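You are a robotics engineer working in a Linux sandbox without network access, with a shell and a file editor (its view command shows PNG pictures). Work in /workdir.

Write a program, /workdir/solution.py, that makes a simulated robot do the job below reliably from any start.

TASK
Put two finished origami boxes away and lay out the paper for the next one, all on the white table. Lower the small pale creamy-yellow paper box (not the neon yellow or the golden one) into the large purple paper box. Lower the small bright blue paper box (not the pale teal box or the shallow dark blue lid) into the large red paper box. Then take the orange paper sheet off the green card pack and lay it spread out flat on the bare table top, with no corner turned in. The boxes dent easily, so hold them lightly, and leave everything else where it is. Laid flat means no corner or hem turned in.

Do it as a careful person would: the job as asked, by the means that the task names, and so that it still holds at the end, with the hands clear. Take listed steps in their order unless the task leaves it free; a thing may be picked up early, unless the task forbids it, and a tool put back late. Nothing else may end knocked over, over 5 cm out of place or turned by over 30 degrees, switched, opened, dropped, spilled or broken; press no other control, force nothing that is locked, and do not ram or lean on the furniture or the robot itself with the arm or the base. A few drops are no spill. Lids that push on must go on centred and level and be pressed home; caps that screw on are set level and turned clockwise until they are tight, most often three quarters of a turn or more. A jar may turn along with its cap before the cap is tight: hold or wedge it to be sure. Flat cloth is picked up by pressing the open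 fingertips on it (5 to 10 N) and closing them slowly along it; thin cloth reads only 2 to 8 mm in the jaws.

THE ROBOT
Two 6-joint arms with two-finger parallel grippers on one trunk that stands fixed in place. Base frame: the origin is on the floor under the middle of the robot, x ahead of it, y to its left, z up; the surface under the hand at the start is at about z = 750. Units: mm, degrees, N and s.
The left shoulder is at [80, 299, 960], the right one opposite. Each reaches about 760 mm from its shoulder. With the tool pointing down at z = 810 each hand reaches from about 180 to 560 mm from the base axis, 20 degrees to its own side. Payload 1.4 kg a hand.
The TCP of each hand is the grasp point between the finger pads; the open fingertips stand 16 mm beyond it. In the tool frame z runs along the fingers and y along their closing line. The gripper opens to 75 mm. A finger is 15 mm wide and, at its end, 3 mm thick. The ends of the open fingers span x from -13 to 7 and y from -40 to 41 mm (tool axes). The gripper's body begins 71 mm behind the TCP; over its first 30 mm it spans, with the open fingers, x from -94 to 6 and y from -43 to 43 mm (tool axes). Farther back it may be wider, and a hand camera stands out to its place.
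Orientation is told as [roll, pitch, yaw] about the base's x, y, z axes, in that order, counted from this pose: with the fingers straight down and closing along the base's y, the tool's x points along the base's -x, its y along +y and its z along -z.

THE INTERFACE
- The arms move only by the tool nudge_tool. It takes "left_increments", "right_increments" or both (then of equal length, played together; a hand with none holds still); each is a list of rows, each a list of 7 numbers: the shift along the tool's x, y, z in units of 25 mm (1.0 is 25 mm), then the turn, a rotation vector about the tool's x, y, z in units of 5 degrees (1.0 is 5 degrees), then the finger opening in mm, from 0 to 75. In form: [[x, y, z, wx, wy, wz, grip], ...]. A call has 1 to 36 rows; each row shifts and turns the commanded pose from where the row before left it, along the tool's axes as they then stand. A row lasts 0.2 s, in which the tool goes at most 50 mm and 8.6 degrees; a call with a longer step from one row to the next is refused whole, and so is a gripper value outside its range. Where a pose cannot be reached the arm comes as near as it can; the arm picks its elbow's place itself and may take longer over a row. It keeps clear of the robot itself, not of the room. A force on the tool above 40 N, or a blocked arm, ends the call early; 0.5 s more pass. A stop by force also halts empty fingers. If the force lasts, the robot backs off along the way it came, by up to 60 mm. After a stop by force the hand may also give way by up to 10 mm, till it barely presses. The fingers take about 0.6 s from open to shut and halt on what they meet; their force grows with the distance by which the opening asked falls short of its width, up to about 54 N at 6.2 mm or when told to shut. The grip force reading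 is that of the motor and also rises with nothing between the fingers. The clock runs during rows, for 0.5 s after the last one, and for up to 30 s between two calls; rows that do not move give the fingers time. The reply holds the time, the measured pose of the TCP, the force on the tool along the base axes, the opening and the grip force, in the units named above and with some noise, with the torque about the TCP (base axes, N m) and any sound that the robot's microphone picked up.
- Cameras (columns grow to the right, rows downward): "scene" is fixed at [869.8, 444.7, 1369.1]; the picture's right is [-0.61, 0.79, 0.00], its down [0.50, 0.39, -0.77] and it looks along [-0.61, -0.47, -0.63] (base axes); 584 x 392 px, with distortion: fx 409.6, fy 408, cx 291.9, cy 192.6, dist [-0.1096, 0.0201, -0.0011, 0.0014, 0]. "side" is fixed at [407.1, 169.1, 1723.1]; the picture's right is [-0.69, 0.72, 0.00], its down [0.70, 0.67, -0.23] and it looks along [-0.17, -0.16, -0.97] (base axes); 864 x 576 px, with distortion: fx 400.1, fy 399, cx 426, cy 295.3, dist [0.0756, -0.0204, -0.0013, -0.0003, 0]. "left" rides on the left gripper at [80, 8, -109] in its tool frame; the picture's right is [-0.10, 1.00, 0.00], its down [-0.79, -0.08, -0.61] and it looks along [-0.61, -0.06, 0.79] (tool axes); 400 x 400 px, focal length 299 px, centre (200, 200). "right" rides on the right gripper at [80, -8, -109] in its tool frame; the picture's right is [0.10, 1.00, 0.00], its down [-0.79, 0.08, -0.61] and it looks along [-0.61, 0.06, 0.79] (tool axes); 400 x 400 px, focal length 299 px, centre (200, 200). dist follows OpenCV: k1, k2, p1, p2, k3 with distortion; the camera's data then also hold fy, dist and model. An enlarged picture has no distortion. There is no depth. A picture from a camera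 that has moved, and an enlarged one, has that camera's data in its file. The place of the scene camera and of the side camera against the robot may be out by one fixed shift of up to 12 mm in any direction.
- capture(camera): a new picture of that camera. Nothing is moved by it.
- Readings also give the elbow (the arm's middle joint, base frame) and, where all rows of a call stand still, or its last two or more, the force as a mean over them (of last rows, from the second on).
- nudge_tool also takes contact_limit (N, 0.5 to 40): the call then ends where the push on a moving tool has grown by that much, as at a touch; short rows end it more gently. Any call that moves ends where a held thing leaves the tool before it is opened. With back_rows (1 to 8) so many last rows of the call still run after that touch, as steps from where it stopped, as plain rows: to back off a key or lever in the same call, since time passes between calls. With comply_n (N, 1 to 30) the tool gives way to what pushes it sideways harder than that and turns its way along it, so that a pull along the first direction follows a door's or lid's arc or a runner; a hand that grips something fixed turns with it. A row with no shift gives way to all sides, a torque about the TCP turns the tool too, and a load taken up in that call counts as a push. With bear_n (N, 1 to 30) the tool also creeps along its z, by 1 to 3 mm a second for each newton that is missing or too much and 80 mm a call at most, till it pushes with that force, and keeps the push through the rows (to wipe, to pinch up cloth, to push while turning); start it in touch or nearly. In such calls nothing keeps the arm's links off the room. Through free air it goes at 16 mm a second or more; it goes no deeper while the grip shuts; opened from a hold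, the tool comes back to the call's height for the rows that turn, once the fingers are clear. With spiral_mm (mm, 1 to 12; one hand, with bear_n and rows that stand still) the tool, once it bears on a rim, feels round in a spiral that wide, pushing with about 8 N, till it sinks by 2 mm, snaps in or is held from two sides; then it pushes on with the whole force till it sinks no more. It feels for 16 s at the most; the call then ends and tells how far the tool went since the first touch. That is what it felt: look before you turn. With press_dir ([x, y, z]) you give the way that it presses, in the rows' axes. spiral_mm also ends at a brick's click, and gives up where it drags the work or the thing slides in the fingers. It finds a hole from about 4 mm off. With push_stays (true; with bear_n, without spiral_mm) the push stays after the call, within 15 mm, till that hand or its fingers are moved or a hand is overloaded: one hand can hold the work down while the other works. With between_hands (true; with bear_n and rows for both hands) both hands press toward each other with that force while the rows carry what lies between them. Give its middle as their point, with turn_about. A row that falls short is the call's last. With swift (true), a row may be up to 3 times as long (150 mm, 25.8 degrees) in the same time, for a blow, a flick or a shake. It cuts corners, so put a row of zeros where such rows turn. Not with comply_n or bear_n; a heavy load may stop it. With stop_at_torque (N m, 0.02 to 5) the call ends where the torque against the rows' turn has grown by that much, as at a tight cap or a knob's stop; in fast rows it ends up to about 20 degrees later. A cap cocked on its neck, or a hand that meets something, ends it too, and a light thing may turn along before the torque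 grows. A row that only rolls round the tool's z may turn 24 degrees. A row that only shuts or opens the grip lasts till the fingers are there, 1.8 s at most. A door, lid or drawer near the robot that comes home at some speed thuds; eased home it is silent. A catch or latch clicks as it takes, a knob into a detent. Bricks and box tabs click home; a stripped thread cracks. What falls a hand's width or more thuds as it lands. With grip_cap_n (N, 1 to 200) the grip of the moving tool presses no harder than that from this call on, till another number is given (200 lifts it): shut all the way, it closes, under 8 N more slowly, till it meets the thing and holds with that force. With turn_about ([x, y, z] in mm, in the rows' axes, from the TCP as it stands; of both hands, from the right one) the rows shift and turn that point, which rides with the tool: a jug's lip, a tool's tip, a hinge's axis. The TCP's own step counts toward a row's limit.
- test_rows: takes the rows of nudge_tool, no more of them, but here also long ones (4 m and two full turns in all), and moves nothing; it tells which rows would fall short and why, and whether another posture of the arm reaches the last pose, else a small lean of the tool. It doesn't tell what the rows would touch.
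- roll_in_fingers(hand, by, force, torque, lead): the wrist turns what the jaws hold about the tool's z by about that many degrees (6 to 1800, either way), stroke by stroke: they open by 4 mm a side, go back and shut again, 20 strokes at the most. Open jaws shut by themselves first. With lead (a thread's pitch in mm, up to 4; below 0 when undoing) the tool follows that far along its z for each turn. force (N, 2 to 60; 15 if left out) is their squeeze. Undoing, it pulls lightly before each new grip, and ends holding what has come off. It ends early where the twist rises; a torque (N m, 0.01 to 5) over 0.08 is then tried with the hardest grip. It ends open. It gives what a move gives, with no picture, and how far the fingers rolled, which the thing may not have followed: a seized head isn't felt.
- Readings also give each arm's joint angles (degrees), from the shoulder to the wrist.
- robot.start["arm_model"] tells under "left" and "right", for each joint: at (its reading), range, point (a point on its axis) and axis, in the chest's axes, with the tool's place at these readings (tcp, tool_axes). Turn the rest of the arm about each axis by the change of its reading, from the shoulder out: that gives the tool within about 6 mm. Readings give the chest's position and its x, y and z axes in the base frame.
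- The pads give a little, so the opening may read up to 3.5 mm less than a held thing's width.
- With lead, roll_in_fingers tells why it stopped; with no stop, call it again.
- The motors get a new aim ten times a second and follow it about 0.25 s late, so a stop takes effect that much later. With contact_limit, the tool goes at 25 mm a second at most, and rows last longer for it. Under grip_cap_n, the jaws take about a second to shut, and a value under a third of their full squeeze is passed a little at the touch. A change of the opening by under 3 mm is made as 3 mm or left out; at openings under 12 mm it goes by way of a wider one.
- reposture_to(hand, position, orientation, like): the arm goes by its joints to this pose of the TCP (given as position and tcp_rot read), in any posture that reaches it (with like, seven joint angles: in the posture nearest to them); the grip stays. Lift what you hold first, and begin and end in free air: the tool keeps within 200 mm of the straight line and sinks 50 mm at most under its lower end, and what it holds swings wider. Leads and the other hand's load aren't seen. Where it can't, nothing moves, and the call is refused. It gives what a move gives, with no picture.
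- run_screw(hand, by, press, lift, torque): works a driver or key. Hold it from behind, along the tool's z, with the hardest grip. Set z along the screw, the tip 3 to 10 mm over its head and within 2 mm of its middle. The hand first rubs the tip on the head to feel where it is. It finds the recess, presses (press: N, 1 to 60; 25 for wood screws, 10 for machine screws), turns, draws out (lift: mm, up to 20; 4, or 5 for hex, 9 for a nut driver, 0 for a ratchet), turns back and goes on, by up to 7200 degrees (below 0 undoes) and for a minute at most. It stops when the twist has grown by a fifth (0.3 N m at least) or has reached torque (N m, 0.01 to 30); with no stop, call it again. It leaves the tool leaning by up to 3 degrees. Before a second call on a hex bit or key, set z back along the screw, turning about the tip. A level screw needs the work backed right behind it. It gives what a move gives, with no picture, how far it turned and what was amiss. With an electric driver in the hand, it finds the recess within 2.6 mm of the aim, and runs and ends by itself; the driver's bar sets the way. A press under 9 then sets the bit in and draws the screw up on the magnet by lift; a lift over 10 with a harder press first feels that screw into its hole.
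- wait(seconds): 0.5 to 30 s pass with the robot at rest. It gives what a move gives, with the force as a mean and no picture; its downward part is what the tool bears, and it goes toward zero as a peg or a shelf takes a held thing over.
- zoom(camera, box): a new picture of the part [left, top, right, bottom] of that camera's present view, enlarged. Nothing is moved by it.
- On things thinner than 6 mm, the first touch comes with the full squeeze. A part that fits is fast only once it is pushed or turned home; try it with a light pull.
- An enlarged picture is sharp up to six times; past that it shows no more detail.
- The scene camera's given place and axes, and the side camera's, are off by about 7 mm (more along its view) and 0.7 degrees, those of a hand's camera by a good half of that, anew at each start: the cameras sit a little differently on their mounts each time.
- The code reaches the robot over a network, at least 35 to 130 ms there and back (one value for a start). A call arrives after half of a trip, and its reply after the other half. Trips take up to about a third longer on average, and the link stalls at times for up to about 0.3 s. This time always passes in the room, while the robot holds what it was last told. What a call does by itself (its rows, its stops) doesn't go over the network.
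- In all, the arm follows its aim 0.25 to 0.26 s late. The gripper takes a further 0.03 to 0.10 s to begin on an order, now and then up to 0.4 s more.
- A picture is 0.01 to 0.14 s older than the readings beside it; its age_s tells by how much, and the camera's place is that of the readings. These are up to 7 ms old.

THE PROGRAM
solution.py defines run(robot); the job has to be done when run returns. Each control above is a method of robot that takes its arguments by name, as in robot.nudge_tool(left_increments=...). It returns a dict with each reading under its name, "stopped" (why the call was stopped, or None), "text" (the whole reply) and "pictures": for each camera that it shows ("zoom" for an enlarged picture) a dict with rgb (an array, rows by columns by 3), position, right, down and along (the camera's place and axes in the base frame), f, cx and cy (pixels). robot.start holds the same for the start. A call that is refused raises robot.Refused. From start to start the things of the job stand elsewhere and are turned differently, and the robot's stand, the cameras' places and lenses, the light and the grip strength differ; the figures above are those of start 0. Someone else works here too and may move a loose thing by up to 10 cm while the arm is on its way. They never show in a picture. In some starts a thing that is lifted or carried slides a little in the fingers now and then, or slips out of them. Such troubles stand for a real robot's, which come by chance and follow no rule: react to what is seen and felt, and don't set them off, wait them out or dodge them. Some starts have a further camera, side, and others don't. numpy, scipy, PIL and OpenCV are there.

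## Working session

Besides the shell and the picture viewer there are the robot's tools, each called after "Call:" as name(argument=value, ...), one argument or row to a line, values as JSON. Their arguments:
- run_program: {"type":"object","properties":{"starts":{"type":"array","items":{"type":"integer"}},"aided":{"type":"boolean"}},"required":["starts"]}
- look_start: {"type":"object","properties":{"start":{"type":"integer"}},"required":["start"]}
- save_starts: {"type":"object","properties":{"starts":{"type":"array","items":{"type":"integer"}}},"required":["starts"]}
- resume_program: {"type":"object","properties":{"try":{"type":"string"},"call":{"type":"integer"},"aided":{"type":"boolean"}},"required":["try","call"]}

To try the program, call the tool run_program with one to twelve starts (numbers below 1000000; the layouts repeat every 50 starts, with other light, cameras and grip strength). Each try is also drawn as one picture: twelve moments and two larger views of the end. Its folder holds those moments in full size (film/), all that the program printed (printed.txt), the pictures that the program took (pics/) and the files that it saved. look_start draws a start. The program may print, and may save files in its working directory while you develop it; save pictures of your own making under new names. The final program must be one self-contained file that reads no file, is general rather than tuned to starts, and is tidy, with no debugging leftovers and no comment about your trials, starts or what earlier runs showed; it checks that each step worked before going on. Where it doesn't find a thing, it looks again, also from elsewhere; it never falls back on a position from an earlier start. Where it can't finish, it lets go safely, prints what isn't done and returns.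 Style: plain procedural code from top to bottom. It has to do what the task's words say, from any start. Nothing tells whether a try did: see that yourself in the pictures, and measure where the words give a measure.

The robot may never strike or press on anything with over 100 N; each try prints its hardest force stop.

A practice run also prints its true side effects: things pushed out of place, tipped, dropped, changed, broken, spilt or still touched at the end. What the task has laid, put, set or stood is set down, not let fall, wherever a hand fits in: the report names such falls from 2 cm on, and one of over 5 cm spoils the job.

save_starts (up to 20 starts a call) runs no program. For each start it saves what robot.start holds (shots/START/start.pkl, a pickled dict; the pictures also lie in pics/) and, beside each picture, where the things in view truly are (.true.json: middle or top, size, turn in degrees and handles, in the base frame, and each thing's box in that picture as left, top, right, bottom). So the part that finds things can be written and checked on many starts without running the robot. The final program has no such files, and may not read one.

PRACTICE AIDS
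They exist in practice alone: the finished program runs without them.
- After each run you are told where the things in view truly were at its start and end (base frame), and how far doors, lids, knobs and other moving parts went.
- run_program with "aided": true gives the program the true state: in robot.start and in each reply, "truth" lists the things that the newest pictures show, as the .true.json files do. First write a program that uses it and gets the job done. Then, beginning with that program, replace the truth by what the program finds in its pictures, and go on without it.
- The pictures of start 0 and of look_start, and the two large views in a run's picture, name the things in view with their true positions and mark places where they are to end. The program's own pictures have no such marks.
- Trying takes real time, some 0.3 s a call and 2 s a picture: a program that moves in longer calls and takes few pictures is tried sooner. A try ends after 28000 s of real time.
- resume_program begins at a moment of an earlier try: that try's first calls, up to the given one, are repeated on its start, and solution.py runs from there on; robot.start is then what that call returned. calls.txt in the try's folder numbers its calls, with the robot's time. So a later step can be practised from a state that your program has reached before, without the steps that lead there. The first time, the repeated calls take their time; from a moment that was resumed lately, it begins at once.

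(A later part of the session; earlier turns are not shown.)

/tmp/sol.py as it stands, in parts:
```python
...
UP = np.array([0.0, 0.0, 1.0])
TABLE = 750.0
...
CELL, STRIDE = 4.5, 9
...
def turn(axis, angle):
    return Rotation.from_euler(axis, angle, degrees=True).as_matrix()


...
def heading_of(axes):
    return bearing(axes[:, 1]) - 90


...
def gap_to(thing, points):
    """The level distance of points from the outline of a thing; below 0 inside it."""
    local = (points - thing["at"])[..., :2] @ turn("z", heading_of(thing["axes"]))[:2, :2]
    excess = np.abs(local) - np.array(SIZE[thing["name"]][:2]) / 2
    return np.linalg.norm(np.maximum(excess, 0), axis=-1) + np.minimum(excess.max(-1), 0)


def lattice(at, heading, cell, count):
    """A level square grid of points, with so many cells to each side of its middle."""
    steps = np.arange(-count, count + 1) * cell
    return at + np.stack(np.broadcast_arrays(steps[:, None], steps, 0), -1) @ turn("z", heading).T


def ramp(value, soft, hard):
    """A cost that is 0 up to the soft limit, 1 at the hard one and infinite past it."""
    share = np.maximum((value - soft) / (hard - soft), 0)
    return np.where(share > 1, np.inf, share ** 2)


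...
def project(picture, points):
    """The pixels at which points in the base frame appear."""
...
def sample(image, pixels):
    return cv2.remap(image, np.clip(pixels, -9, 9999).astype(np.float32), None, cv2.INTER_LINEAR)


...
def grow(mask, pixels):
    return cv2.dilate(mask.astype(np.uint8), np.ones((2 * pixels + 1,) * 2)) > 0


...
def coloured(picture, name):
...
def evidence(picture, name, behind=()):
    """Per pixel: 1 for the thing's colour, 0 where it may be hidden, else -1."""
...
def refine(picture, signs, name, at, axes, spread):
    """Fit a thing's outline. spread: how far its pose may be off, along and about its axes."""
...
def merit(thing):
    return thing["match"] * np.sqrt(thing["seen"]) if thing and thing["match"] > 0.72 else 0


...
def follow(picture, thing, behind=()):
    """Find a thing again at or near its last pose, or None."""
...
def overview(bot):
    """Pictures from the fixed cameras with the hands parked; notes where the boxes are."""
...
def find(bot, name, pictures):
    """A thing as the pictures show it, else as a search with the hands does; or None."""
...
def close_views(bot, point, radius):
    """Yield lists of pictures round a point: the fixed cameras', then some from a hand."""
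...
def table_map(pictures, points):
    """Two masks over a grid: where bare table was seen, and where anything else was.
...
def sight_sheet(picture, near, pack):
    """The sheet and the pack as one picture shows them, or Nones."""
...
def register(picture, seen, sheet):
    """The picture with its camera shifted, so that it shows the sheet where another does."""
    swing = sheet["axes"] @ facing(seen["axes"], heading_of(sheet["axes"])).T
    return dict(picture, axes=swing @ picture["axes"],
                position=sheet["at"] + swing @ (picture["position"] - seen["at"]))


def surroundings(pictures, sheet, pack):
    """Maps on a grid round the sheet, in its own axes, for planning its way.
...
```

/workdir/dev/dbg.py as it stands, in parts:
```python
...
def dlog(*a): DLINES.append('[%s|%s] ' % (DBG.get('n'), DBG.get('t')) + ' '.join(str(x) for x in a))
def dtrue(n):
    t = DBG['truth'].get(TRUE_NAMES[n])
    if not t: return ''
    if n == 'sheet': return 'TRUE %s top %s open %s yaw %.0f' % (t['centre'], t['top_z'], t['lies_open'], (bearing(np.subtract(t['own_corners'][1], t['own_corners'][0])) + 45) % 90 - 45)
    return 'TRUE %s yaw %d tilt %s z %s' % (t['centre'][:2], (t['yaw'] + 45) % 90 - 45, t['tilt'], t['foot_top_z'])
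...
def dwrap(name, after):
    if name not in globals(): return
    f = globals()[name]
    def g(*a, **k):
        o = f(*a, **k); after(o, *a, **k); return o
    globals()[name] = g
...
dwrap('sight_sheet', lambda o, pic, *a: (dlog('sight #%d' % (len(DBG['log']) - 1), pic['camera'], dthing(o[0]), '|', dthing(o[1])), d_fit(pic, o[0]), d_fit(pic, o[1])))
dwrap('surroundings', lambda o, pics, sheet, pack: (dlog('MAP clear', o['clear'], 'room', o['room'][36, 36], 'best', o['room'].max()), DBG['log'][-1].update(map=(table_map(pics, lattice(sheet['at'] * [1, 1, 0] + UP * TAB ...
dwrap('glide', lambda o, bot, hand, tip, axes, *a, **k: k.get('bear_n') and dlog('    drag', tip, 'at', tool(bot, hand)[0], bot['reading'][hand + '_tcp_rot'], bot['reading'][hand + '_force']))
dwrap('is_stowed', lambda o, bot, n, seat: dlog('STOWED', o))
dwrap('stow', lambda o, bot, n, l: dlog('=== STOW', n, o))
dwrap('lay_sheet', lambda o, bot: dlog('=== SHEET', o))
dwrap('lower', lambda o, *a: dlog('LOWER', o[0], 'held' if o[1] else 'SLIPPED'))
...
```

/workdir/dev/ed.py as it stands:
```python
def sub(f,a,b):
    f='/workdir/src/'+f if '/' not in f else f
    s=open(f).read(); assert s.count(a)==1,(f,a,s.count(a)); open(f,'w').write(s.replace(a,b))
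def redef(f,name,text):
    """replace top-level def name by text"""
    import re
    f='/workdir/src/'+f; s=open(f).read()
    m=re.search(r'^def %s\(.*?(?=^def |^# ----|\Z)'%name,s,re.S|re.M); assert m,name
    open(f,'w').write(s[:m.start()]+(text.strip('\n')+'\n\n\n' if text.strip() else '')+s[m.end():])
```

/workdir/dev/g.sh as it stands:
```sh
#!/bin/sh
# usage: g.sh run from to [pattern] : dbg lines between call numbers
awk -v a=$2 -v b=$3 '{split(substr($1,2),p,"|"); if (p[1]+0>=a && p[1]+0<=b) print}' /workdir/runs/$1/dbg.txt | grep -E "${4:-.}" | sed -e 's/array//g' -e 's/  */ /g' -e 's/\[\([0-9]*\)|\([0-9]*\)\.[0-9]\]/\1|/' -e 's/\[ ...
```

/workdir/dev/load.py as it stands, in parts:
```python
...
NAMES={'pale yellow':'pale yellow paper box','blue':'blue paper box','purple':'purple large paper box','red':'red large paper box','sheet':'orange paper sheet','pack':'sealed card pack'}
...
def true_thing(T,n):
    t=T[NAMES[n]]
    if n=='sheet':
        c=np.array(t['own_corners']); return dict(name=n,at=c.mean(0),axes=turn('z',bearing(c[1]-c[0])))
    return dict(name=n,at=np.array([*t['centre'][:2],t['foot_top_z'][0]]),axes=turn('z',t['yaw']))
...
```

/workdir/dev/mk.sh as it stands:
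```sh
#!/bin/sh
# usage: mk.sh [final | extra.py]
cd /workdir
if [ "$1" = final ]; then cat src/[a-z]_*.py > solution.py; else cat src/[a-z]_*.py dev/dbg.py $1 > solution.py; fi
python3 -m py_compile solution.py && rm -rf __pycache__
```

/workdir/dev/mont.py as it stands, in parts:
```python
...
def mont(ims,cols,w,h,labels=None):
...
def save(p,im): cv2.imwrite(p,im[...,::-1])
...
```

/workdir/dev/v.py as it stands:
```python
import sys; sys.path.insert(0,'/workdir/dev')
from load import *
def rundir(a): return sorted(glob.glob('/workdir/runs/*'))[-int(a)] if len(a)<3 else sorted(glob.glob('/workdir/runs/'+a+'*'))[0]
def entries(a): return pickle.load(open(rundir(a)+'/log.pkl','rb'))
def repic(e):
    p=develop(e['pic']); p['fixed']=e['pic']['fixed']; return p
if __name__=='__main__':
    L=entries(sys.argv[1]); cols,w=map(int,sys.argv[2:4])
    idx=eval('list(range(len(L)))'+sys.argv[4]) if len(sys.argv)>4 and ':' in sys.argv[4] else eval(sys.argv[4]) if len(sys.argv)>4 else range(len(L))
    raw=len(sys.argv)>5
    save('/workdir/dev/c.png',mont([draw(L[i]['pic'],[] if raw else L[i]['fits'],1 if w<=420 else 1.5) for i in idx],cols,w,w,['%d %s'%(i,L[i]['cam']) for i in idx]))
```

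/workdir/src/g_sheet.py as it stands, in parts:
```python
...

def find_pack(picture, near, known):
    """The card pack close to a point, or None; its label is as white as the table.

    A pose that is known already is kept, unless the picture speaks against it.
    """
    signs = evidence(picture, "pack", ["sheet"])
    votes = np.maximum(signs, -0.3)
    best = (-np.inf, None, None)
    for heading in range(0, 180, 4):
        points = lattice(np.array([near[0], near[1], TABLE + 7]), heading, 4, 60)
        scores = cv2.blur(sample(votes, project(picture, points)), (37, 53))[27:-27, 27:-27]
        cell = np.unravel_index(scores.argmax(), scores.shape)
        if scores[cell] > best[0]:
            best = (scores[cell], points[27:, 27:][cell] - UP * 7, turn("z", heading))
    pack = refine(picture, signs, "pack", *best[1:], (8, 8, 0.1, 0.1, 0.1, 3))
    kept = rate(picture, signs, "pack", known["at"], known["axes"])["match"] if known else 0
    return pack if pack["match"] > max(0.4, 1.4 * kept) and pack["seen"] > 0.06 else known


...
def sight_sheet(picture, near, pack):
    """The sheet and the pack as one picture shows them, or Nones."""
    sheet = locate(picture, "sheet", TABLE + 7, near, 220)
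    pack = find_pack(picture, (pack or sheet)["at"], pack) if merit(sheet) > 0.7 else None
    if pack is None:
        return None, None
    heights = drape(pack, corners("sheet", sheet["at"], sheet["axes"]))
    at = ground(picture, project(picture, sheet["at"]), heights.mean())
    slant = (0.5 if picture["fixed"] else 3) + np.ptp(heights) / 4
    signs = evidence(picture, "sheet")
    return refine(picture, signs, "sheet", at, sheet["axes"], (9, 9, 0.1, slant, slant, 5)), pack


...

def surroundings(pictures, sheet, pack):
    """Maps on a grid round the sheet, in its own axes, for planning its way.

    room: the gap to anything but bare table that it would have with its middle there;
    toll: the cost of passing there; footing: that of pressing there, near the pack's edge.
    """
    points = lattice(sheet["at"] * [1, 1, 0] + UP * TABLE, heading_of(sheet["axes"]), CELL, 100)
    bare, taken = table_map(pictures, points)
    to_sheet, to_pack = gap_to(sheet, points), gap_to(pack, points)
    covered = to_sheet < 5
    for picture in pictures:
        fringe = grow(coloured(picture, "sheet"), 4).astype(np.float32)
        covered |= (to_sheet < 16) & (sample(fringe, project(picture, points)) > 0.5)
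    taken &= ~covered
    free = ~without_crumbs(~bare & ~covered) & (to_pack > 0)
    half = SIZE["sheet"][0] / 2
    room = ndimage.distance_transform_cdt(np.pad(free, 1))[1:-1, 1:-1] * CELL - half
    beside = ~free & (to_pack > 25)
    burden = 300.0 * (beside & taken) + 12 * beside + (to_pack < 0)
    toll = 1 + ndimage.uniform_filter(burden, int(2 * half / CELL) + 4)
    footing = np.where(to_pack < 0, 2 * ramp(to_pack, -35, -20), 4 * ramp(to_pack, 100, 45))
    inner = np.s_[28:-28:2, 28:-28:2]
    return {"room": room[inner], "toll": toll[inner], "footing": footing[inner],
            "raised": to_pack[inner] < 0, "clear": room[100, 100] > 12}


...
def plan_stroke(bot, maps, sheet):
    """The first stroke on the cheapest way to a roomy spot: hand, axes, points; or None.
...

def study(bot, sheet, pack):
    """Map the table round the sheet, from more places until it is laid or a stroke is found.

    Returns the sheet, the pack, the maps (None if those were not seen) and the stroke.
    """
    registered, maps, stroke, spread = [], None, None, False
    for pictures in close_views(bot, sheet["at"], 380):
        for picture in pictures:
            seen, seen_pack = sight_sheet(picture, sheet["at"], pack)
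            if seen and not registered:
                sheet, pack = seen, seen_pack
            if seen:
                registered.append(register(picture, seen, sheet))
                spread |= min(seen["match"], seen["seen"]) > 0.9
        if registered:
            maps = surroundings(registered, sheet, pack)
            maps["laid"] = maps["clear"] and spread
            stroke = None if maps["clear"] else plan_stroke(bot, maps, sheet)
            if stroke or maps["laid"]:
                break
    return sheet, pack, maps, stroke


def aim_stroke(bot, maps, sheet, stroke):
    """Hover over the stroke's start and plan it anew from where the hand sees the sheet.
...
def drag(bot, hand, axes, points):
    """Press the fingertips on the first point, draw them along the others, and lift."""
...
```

View /workdir/dev/c.png

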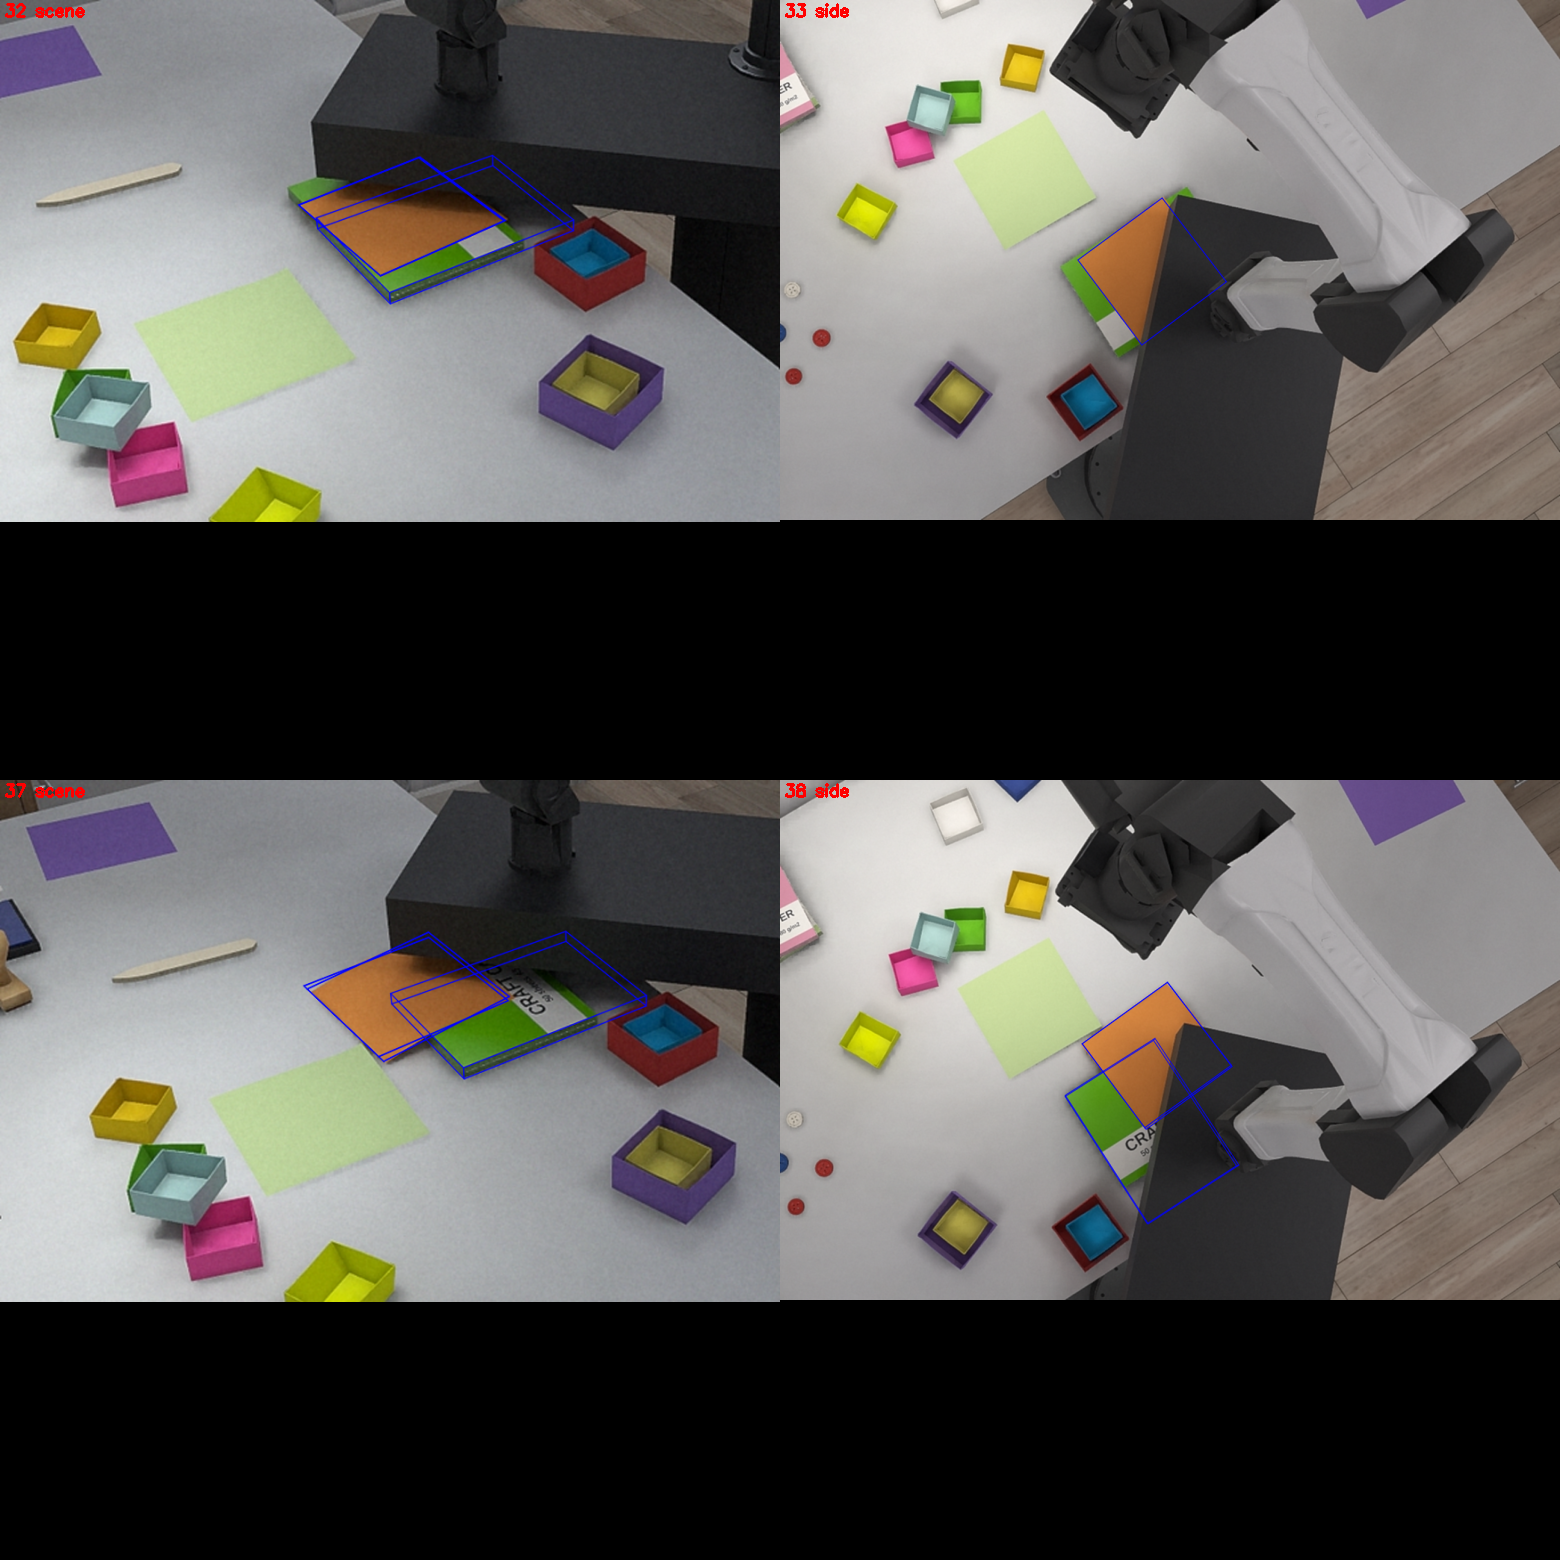

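```bash
cd /workdir && sh dev/g.sh 028_start196 148 280 "sight.*scene|MAP|STROKE|drag|follow|HEARD" 300 | sed -e 's/up \[[^]]*\]//g' -e 's/open 1.0//' -e 's/tilt 0 z.*//'
```

```text
151| sight #54 scene sheet [148.2 -272.7 762.6] yaw -41  m 0.96 s 0.76 TRUE [163.0, -276.0, 763.0] top 763.0  yaw -41 | pack [148.7 -271.4 750.] yaw -45  m 0.75 s 0.19 TRUE [163.0, -276.0] yaw -45 
151| MAP clear False room -75.0 best 19.5
151| STROKE ('right', 0, 25, ([183.6, -231.9, 762.6]), ([205.8, -275. , 762.6]), 6)
154| follow #55 sheet [159.4 -268.3 757.5] yaw -44  m 0.90 s 0.43 TRUE [163.0, -276.0, 763.0] top 763.0  yaw -41
154| STROKE ('right', 0, 25, ([190.6, -235.4, 757.5]), ([196.1, -311.5, 757.5]), 7)
159| drag [191.5 -248.1 761.5] at [188.1 -244.6 761.5] [0.5, 26.7, -0.2] [-1.2, 1.9, 5.1]
160| drag [196.1 -311.5 761.5] at [190.8 -311. 761.1] [0.6, 27.9, 0.0] [-2.2, 1.2, 4.8]
161| drag [196.1 -311.5 761.1] at [193. -312.6 760.6] [0.4, 28.5, 0.0] [-3.2, 1.7, 5.2]
162| drag [196.1 -311.5 760.6] at [194.6 -312.5 760.8] [0.4, 29.0, 0.0] [-2.7, 1.4, 3.8]
170| sight #59 scene sheet [148.8 -350.3 756.1] yaw -43  m 0.91 s 0.81 TRUE [167.0, -349.0, 761.0] top 764.0  yaw -42 | pack [148.7 -271.4 750.] yaw -45  m 0.75 s 0.19 TRUE [163.0, -276.0] yaw -45 
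170| MAP clear False room -75.0 best 28.5
170| STROKE ('right', 0, 25, ([185.4, -310.6, 756.1]), ([203.7, -290.7, 756.1]), 4)
173| follow #60 sheet [163.3 -343.9 755.8] yaw -45  m 0.89 s 0.45 TRUE [167.0, -349.0, 761.0] top 764.0  yaw -42
173| STROKE ('right', 0, 25, ([181.1, -286.6, 755.8]), ([182.7, -324.7, 755.8]), 4)
178| drag [182.7 -324.7 761.] at [175.1 -319.6 761.] [0.7, 28.0, -0.2] [-3.9, 2.9, 4.7]
179| drag [182.7 -324.7 761.] at [178.9 -325. 760.8] [0.6, 28.8, -0.2] [-4.7, 1.9, 5.1]
180| drag [182.7 -324.7 760.8] at [180.4 -324.8 760.7] [0.6, 29.4, -0.1] [-2.6, 1.0, 4.4]
188| sight #64 scene sheet [148.8 -386. 754.3] yaw 44  m 0.96 s 0.81 TRUE [168.0, -385.0, 760.0] top 764.0  yaw 44 | pack [148.7 -271.4 750.] yaw -45  m 0.75 s 0.19 TRUE [163.0, -276.0] yaw -45 
188| MAP clear False room -66.0 best 33.0
188| STROKE ('right', -90, 0, ([225.2, -387.1, 754.3]), ([299.6, -515.6, 754.3]), 17)
191| follow #65 sheet [171.7 -386. 757.4] yaw 42  m 0.98 s 0.58 TRUE [168.0, -385.0, 760.0] top 764.0  yaw 44
191| STROKE ('right', -90, 0, ([237.6, -389. , 757.4]), ([312. , -517.4, 757.4]), 17)
202| drag [243.8 -395.5 751.5] at [239.3 -390.4 751.5] [-0.4, 0.6, -89.8] [-1.8, 2.4, 4.5]
203| drag [268.7 -434. 751.5] at [268.6 -430. 751.3] [-0.4, 1.4, -89.7] [-2.5, 3.1, 4.9]
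204| drag [287.1 -478.9 751.3] at [288.8 -479.7 751.6] [0.1, 1.3, -89.7] [-2.5, 5.3, 5.3]
205| drag [312. -517.4 751.6] at [312.4 -517.4 751.9] [0.1, 1.2, -89.8] [-1.6, 3.0, 4.4]
213| sight #69 scene sheet [232.2 -502.4 750.] yaw 43  m 0.96 s 0.98 TRUE [245.0, -507.0, 750.0] top 750.0  yaw 43 | pack [148.7 -271.4 750.] yaw -45  m 0.75 s 0.19 TRUE [163.0, -276.0] yaw -45 
213| MAP clear False room 10.5 best 28.5
213| STROKE ('right', -135, 0, ([232.2, -502.4, 750.]), ([219. , -514.7, 750.]), 3)
216| follow #70 sheet [245.1 -519.9 752.3] yaw 40  m 0.98 s 0.91 TRUE [245.0, -507.0, 750.0] top 750.0  yaw 43
216| STROKE ('right', -135, 0, ([247.9, -521.2, 752.3]), ([234.7, -533.4, 752.3]), 3)
224| drag [234.7 -533.4 753.6] at [240.1 -530.3 753.8] [0.7, 1.0, -134.8] [-0.2, 2.2, 4.0]
225| drag [234.7 -533.4 753.8] at [235.4 -533.8 753.6] [0.9, 1.2, -134.7] [-0.2, 1.8, 6.2]
233| sight #74 scene sheet [218.1 -508.3 750.1] yaw 43  m 0.96 s 0.98 TRUE [230.0, -513.0, 750.0] top 750.0  yaw 43 | pack [148.7 -271.4 750.] yaw -45  m 0.75 s 0.19 TRUE [163.0, -276.0] yaw -45 
233| MAP clear False room 10.5 best 28.5
233| STROKE ('right', -135, 0, ([218.1, -508.3, 750.1]), ([237.8, -489.8, 750.1]), 4)
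236| follow #75 sheet [230.8 -526. 752.7] yaw 41  m 0.98 s 0.91 TRUE [230.0, -513.0, 750.0] top 750.0  yaw 43
236| STROKE ('right', -135, 0, ([233.4, -527.3, 752.7]), ([253.1, -508.8, 752.7]), 4)
245| drag [253.1 -508.8 753.8] at [254.7 -515.9 753.4] [1.3, 0.1, -135.2] [-1.7, -3.8, 7.3]
246| drag [253.1 -508.8 753.4] at [256.2 -512.8 753.3] [2.5, -0.1, -135.3] [0.3, -3.6, 5.7]
247| drag [253.1 -508.8 753.3] at [255.8 -511.5 753.5] [3.1, -0.1, -135.3] [1.3, -4.5, 5.7]
255| sight #79 scene sheet [234.1 -483.3 750.3] yaw 43  m 0.96 s 0.98 TRUE [246.0, -488.0, 750.0] top 750.0  yaw 43 | pack [148.7 -271.4 750.] yaw -45  m 0.75 s 0.19 TRUE [163.0, -276.0] yaw -45 
255| MAP clear False room 10.5 best 28.5
255| STROKE ('right', -135, 0, ([234.1, -483.3, 750.3]), ([240.2, -489.9, 750.3]), 2)
258| follow #80 sheet [248.2 -499.3 752.1] yaw 40  m 0.98 s 0.90 TRUE [246.0, -488.0, 750.0] top 750.0  yaw 43
258| STROKE ('right', -135, 0, ([250.9, -500.5, 752.1]), ([257. , -507.1, 752.1]), 2)
266| drag [257. -507.1 753.3] at [253.8 -501.6 753.5] [-0.9, 0.2, -135.1] [-3.1, 3.4, 3.4]
267| drag [257. -507.1 753.5] at [256.9 -504.5 753.5] [-1.3, 0.6, -135.2] [-2.5, 2.9, 4.6]
275| sight #84 scene sheet [241.4 -487. 750.] yaw 43  m 0.96 s 0.98 TRUE [254.0, -492.0, 750.0] top 750.0  yaw 43 | pack [148.7 -271.4 750.] yaw -45  m 0.75 s 0.19 TRUE [163.0, -276.0] yaw -45 
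275| MAP clear True room 15.0 best 33.0
```

```bash
cd /workdir && cat > dev/m.py <<'EOF'
# usage: m.py run '[entry ids of first picture]' [n pictures] : draw the sheet maps
import sys; sys.path.insert(0,'/workdir/dev')
from v import *
L=entries(sys.argv[1]); ims=[]; labs=[]; pack=None
for i in eval(sys.argv[2]):
    P=[repic(L[j]) for j in range(i,i+int(sys.argv[3]) if len(sys.argv)>3 else i+2)]
    near=true_thing(L[i]['truth'],'sheet')['at'] if L[i]['truth'] else [f for f in L[i]['fits'] if f['name']=='sheet'][0]['at']
    R=[]
    for p in P:
        s,k=sight_sheet(p,near,pack)
        if s and not R: sheet,pack=s,k
        if s: R.append(register(p,s,sheet))
    maps=surroundings(R,sheet,pack)
    pts=lattice(sheet['at']*[1,1,0]+UP*750,heading_of(sheet['axes']),CELL,100); 
    fine=lattice(sheet['at']*[1,1,0]+UP*750,heading_of(sheet['axes']),CELL/4,160)
    for r in R:
        ims.append(sample(r['rgb'],project(r,fine))); labs.append('%d'%i)
    b,t=table_map(R,pts); im=np.zeros((*b.shape,3),np.uint8); im[b]=(200,255,200); im[t]=(255,0,0)
    im[gap_to(sheet,pts)<5]=(255,160,0); im[gap_to(pack,pts)<0]//=2
    ims.append(cv2.resize(im[60:141,60:141],None,fx=4,fy=4,interpolation=cv2.INTER_NEAREST)); labs.append('room %.1f'%maps['room'][36,36])
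save('dev/c.png',mont(ims,6,260,260,labs))
EOF
python3 dev/m.py 028_start196 '[68,73,78,83]'
```

```text
(no output)
```

View /workdir/dev/c.png

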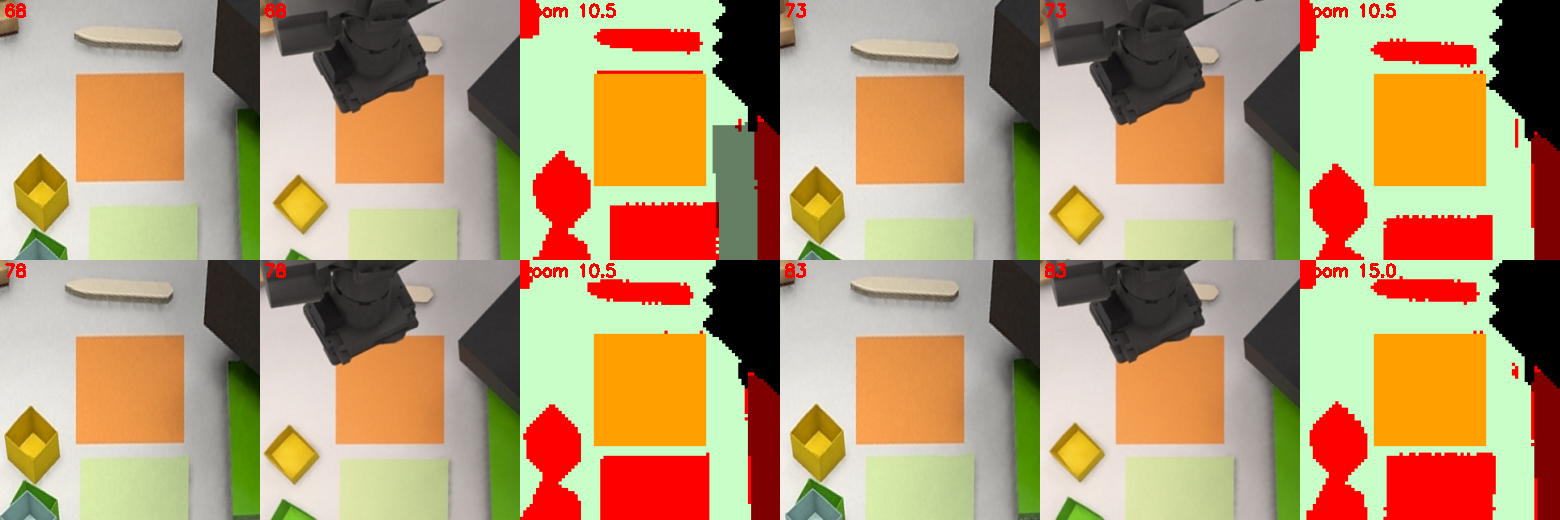

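```bash
cd /workdir && cat dev/ed.py && cat > /tmp/e1.py <<'EOF'
import sys; sys.path.insert(0,'/workdir/dev')
from ed import *
G='/workdir/src/g_sheet.py'
redef(G,'find_pack','''def find_pack(picture, near):
    """The card pack at or near a point, or None.

    Little of it may show and its label is as white as the table, so nearness counts too.
    """
    signs = evidence(picture, "pack", ["sheet"])
    votes = np.maximum(signs, -0.3)
    best = (-np.inf, None, None)
    for heading in range(0, 180, 4):
        points = lattice(np.array([near[0], near[1], TABLE + 7]), heading, 4, 60)
        shares = cv2.blur(sample(votes, project(picture, points)), (37, 53))
        scores = (shares - np.linalg.norm(points - points[60, 60], axis=2) / 1000)[27:-27, 27:-27]
        cell = np.unravel_index(scores.argmax(), scores.shape)
        if scores[cell] > best[0]:
            best = (scores[cell], points[27:, 27:][cell] - UP * 7, turn("z", heading))
    pack = refine(picture, signs, "pack", *best[1:], (8, 8, 0.1, 0.1, 0.1, 3))
    return pack if pack["match"] > 0.4 and pack["seen"] > 0.06 else None
''')
sub(G,'''pack = find_pack(picture, (pack or sheet)["at"], pack) if merit(sheet) > 0.7 else None
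    if pack is None:
        return None, None''','''if merit(sheet) > 0.7:
        pack = find_pack(picture, (pack or sheet)["at"]) or pack
    if merit(sheet) <= 0.7 or pack is None:
        return None, None''')
EOF
python3 /tmp/e1.py
cat > dev/t15.py <<'EOF'
# pack fit regression over logs and start pictures
import sys; sys.path.insert(0,'/workdir/dev')
from v import *
def rel(s,k,T):
    ts,tp=true_thing(T,'sheet'),true_thing(T,'pack')
    d=(k['at']-tp['at']-s['at']+ts['at'])[:2]; y=(heading_of(k['axes'])-heading_of(tp['axes'])+90)%180-90
    return '%.0f/%.0f%s'%(np.linalg.norm(d),y,'!!' if np.linalg.norm(d)>14 or abs(y)>10 else '')
for d in sorted(glob.glob('/workdir/runs/02[2-9]*')):
    try: L=pickle.load(open(d+'/log.pkl','rb'))
    except Exception: continue
    out=[]
    for cam in ('scene','side'):
        pack=None
        for e in L:
            if e['cam']==cam and any(f['name']=='pack' for f in e['fits']) and NAMES['pack'] in e['truth']:
                s,k=sight_sheet(repic(e),true_thing(e['truth'],'sheet')['at'],pack)
                if s: pack=k; out.append(rel(s,k,e['truth']))
                else: out.append('-')
        out.append('|')
    if len(out)>2: print(d[-14:],' '.join(out),flush=True)
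EOF
time python3 dev/t15.py
```

```text
def sub(f,a,b):
    f='/workdir/src/'+f if '/' not in f else f
    s=open(f).read(); assert s.count(a)==1,(f,a,s.count(a)); open(f,'w').write(s.replace(a,b))
def redef(f,name,text):
    """replace top-level def name by text"""
    import re
    f='/workdir/src/'+f; s=open(f).read()
    m=re.search(r'^def %s\(.*?(?=^def |^# ----|\Z)'%name,s,re.S|re.M); assert m,name
    open(f,'w').write(s[:m.start()]+(text.strip('\n')+'\n\n\n' if text.strip() else '')+s[m.end():])
s/022_start102 1/0 1/0 1/0 | 0/-1 2/-1 1/-1 |
s/022_start107 1/-1 3/-1 5/-1 | - |
s/022_start109 5/-1 | 2/-0 |
s/022_start119 1/-0 4/-0 1/-0 | 1/1 1/1 1/1 |
s/023_start104 0/-0 2/-0 0/-0 | 0/-0 3/-0 1/-0 |
s/023_start105 2/0 6/0 4/0 | 2/0 1/0 2/0 |
s/023_start109 5/-1 16/-1!! 11/-1 17/-1!! 8/-1 8/-1 17/-1!! 8/-1 9/-1 17/-1!! | 2/-0 1/-0 2/-0 |
s/023_start111 2/1 2/1 6/1 7/1 9/1 6/1 8/1 6/1 8/1 4/1 | - 1/0 1/0 1/0 1/0 1/0 1/0 1/0 2/0 |
s/023_start142 1/0 3/0 3/0 | 2/-0 1/-0 |
s/023_start146 2/0 | |
s/028_start159 8/-0 6/-0 11/-0 | 1/0 2/0 3/0 |
s/028_start161 48/-89!! 54/-89!! 47/-89!! 47/-89!! 47/-89!! 60/-89!! 60/-89!! 60/-89!! 60/-89!! 60/-89!! | 45/-90!! 46/-90!! 46/-90!! 46/-90!! |
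s/028_start192 3/0 4/0 2/0 | 2/-0 2/-0 3/-0 |
s/028_start196 2/0 8/0 8/0 2/0 2/0 2/0 2/0 | 44/-89!! 45/-89!! 43/-89!! 44/-89!! 43/-89!! 43/-89!! |Traceback (most recent call last):
  File "/tmp/e1.py", line 4, in <module>
    redef(G,'find_pack','''def find_pack(picture, near):
    ~~~~~^^^^^^^^^^^^^^^^^^^^^^^^^^^^^^^^^^^^^^^^^^^^^^^
        """The card pack at or near a point, or None.
        ^^^^^^^^^^^^^^^^^^^^^^^^^^^^^^^^^^^^^^^^^^^^^
    ...<14 lines>...
        return pack if pack["match"] > 0.4 and pack["seen"] > 0.06 else None
        ^^^^^^^^^^^^^^^^^^^^^^^^^^^^^^^^^^^^^^^^^^^^^^^^^^^^^^^^^^^^^^^^^^^^
    ''')
    ^^^^
  File "/workdir/dev/ed.py", line 7, in redef
    f='/workdir/src/'+f; s=open(f).read()
                           ~~~~^^^
FileNotFoundError: [Errno 2] No such file or directory: '/workdir/src//workdir/src/g_sheet.py'

real	0m17.717s
user	0m17.265s
sys	0m0.635s
```

```bash
cd /workdir && sed -i "s#G='/workdir/src/g_sheet.py'#G='g_sheet.py'#" /tmp/e1.py && python3 /tmp/e1.py && python3 dev/t15.py; cat dev/t8.py | head -30
```

```text
s/022_start102 1/0 3/0 1/0 | 0/-1 2/0 1/-0 |
s/022_start107 1/-1 3/-1 6/0 | - |
s/022_start109 5/-1 | 1/-0 |
s/022_start119 1/-0 4/-0 1/0 | 1/1 1/0 1/1 |
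s/023_start104 0/-0 3/-0 1/-0 | 0/-0 2/0 1/0 |
s/023_start105 2/0 6/1 4/0 | 2/0 1/1 1/0 |
s/023_start109 5/-1 15/-1!! 11/-1 17/-1!! 8/-1 9/-1 17/-1!! 8/-1 9/-1 17/-1!! | 1/-0 1/0 1/0 |
s/023_start111 2/1 2/1 6/1 6/1 8/0 6/0 7/1 7/1 9/1 5/1 | - 2/-0 2/1 1/0 1/0 1/1 1/1 1/1 1/1 |
s/023_start142 1/0 3/-0 3/0 | 2/-0 1/-0 |
s/023_start146 2/0 | |
s/028_start159 8/-0 11/-1 11/-1 | 1/0 2/0 4/0 |
s/028_start161 4/1 10/1 4/1 3/1 4/1 20/1!! 20/1!! 20/1!! 20/1!! 20/1!! | 58/-0!! 2/0 2/0 2/0 |
s/028_start192 3/0 2/0 1/0 | 2/-0 1/-0 3/-0 |
s/028_start196 1/0 8/0 8/0 2/-0 3/-0 3/-0 3/-0 | 57/0!! 56/0!! 2/0 3/0 3/0 3/0 |
import sys,time; sys.path.insert(0,'/workdir/dev')
from load import *
def fakebot(i):
    s=start(i)
    class R: start=s
    return wake(R)
def pics(bot):
    out=[]
    for c,p in bot['lens'].items():
        p=dict(p); p['limbs']=np.vstack([limb_points(bot,h) for h in HANDS]); out.append(p)
    return out
def topdown(im): return np.ascontiguousarray(im[::-1,::-1])
def gpx(p,k): return (int((GRID.shape[1]-1-(p[1]-GRID[0,0,1])/CELL+.5)*k),int((GRID.shape[0]-1-(p[0]-GRID[0,0,0])/CELL+.5)*k))
def canvas(P,bare,taken,k=2):
    im=sample(P[-1]['rgb'],project(P[-1],GRID)).astype(float)
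    im[bare]=im[bare]*.4+[90,150,90]; im[taken]=im[taken]*.7+[76,0,0]; im[~bare&~taken]*=.4
    im=cv2.resize(topdown(im.clip(0,255).astype(np.uint8)),None,fx=k,fy=k,interpolation=cv2.INTER_NEAREST)
    cv2.rectangle(im,gpx(BEAM[0],k),gpx(BEAM[1],k),(0,0,255),1)
    return im
if __name__=='__main__':
    ims=[]
    for i in map(int,sys.argv[1:]):
        bot=fakebot(i); P=pics(bot); bare,taken=table_map(P)
        ims.append(canvas(P,bare,taken))
    save('dev/c.png',mont(ims,2,680,440,sys.argv[1:]))
```

```bash
cd /workdir && cat > /tmp/e2.py <<'EOF'
import sys; sys.path.insert(0,'/workdir/dev')
from ed import *
G='g_sheet.py'
sub(G,'''    if merit(sheet) > 0.7:
        pack = find_pack(picture, (pack or sheet)["at"]) or pack
    if merit(sheet) <= 0.7 or pack is None:
        return None, None''','''    if merit(sheet) < 0.7:
        return None, None
    pack = find_pack(picture, (pack or sheet)["at"]) or pack
    if pack is None:
        return None, None''')
sub(G,'''covered |= (to_sheet < 16) &''','''covered |= (to_sheet < 35) &''')
sub(G,'''4 * ramp(to_pack, 100, 45)''','''4 * ramp(to_pack, 100, 50)''')
sub(G,''',
            "raised": to_pack[inner] < 0, "clear": room[100, 100] > 12}''',''',
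            "raised": to_pack[inner] < 0}''')
sub(G,'''    toll: the cost of passing there; footing: that of pressing there, near the pack's edge.
''','''    toll: the cost of passing there; footing: that of pressing there, since a press near
    the pack's edge creases the sheet; raised: where the pack is.
''')
redef(G,'study','''def study(bot, sheet, pack):
    """Map the table round the sheet, from more places until a stroke is found.

    Returns the sheet, the pack, the maps and the stroke (None if there is none).
    """
    registered, maps, stroke = [], None, None
    for pictures in close_views(bot, sheet["at"], 380):
        for picture in pictures:
            seen, seen_pack = sight_sheet(picture, sheet["at"], pack)
            if seen and not registered:
                sheet, pack = seen, seen_pack
            if seen:
                registered.append(register(picture, seen, sheet))
        if registered:
            maps = surroundings(registered, sheet, pack)
            stroke = plan_stroke(bot, maps, sheet)
            if stroke:
                break
    return sheet, pack, maps, stroke
''')
redef(G,'lay_sheet','''def inspect(bot, sheet):
    """Look closely: is there bare table all along the sheet's edges, and does it lie flat?"""
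    heading = heading_of(sheet["axes"])
    level = dict(sheet, at=sheet["at"] * [1, 1, 0] + UP * TABLE, axes=turn("z", heading))
    points = lattice(level["at"], heading, 2, 45)
    margin = np.abs(gap_to(level, points) - 6) < 1.5
    registered, flat = [], False
    for pictures in close_views(bot, level["at"], 170):
        for picture in pictures:
            seen = follow(picture, level)
            if merit(seen) > 0.65:
                registered.append(register(picture, seen, level))
                flat |= min(seen["match"], seen["seen"]) > 0.93
        bare, taken = table_map(registered, points)
        for picture in registered:
            taken &= ~fringe(picture, points)
        if taken[margin].any():
            return False, flat
        if bare[margin].mean() > 0.9 and flat:
            break
    return bare[margin].mean() > 0.7, flat


def lay_sheet(bot):
    """Slide the sheet off the pack; True once it is seen flat with bare table all round."""
    pack = None
    for _ in range(10):
        sheet = find(bot, "sheet", overview(bot))
        if sheet is None:
            print("The orange sheet is nowhere to be seen.")
            return False
        if pack and gap_to(pack, sheet["at"]) > 40:
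            clear, flat = inspect(bot, sheet)
            if clear:
                return flat
        sheet, pack, maps, stroke = study(bot, sheet, pack)
        if stroke is None:
            print("No way was found to slide the sheet to a bare spot.")
            return False
        stroke = aim_stroke(bot, maps, sheet, stroke)
        if stroke:
            drag(bot, *stroke)
    return False
''')
sub(G,'''        fringe = grow(coloured(picture, "sheet"), 4).astype(np.float32)
        covered |= (to_sheet < 35) & (sample(fringe, project(picture, points)) > 0.5)
''','''        covered |= (to_sheet < 35) & fringe(picture, points)
''')
sub(G,'''def surroundings(''','''def fringe(picture, points):
    """Which points the sheet, or the blur round it, hides in a picture."""
    mask = grow(coloured(picture, "sheet"), 4).astype(np.float32)
    return sample(mask, project(picture, points)) > 0.5


def surroundings(''')
D='/workdir/dev/dbg.py'
sub(D,"dlog('MAP clear', o['clear'], 'room'","dlog('MAP room'")
sub(D,"dwrap('stow', ","dwrap('inspect', lambda o, bot, s: dlog('=== INSPECT', o, dtrue('sheet')))\ndwrap('stow', ")
EOF
python3 /tmp/e2.py && sh dev/mk.sh
```

```text
(no output)
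```

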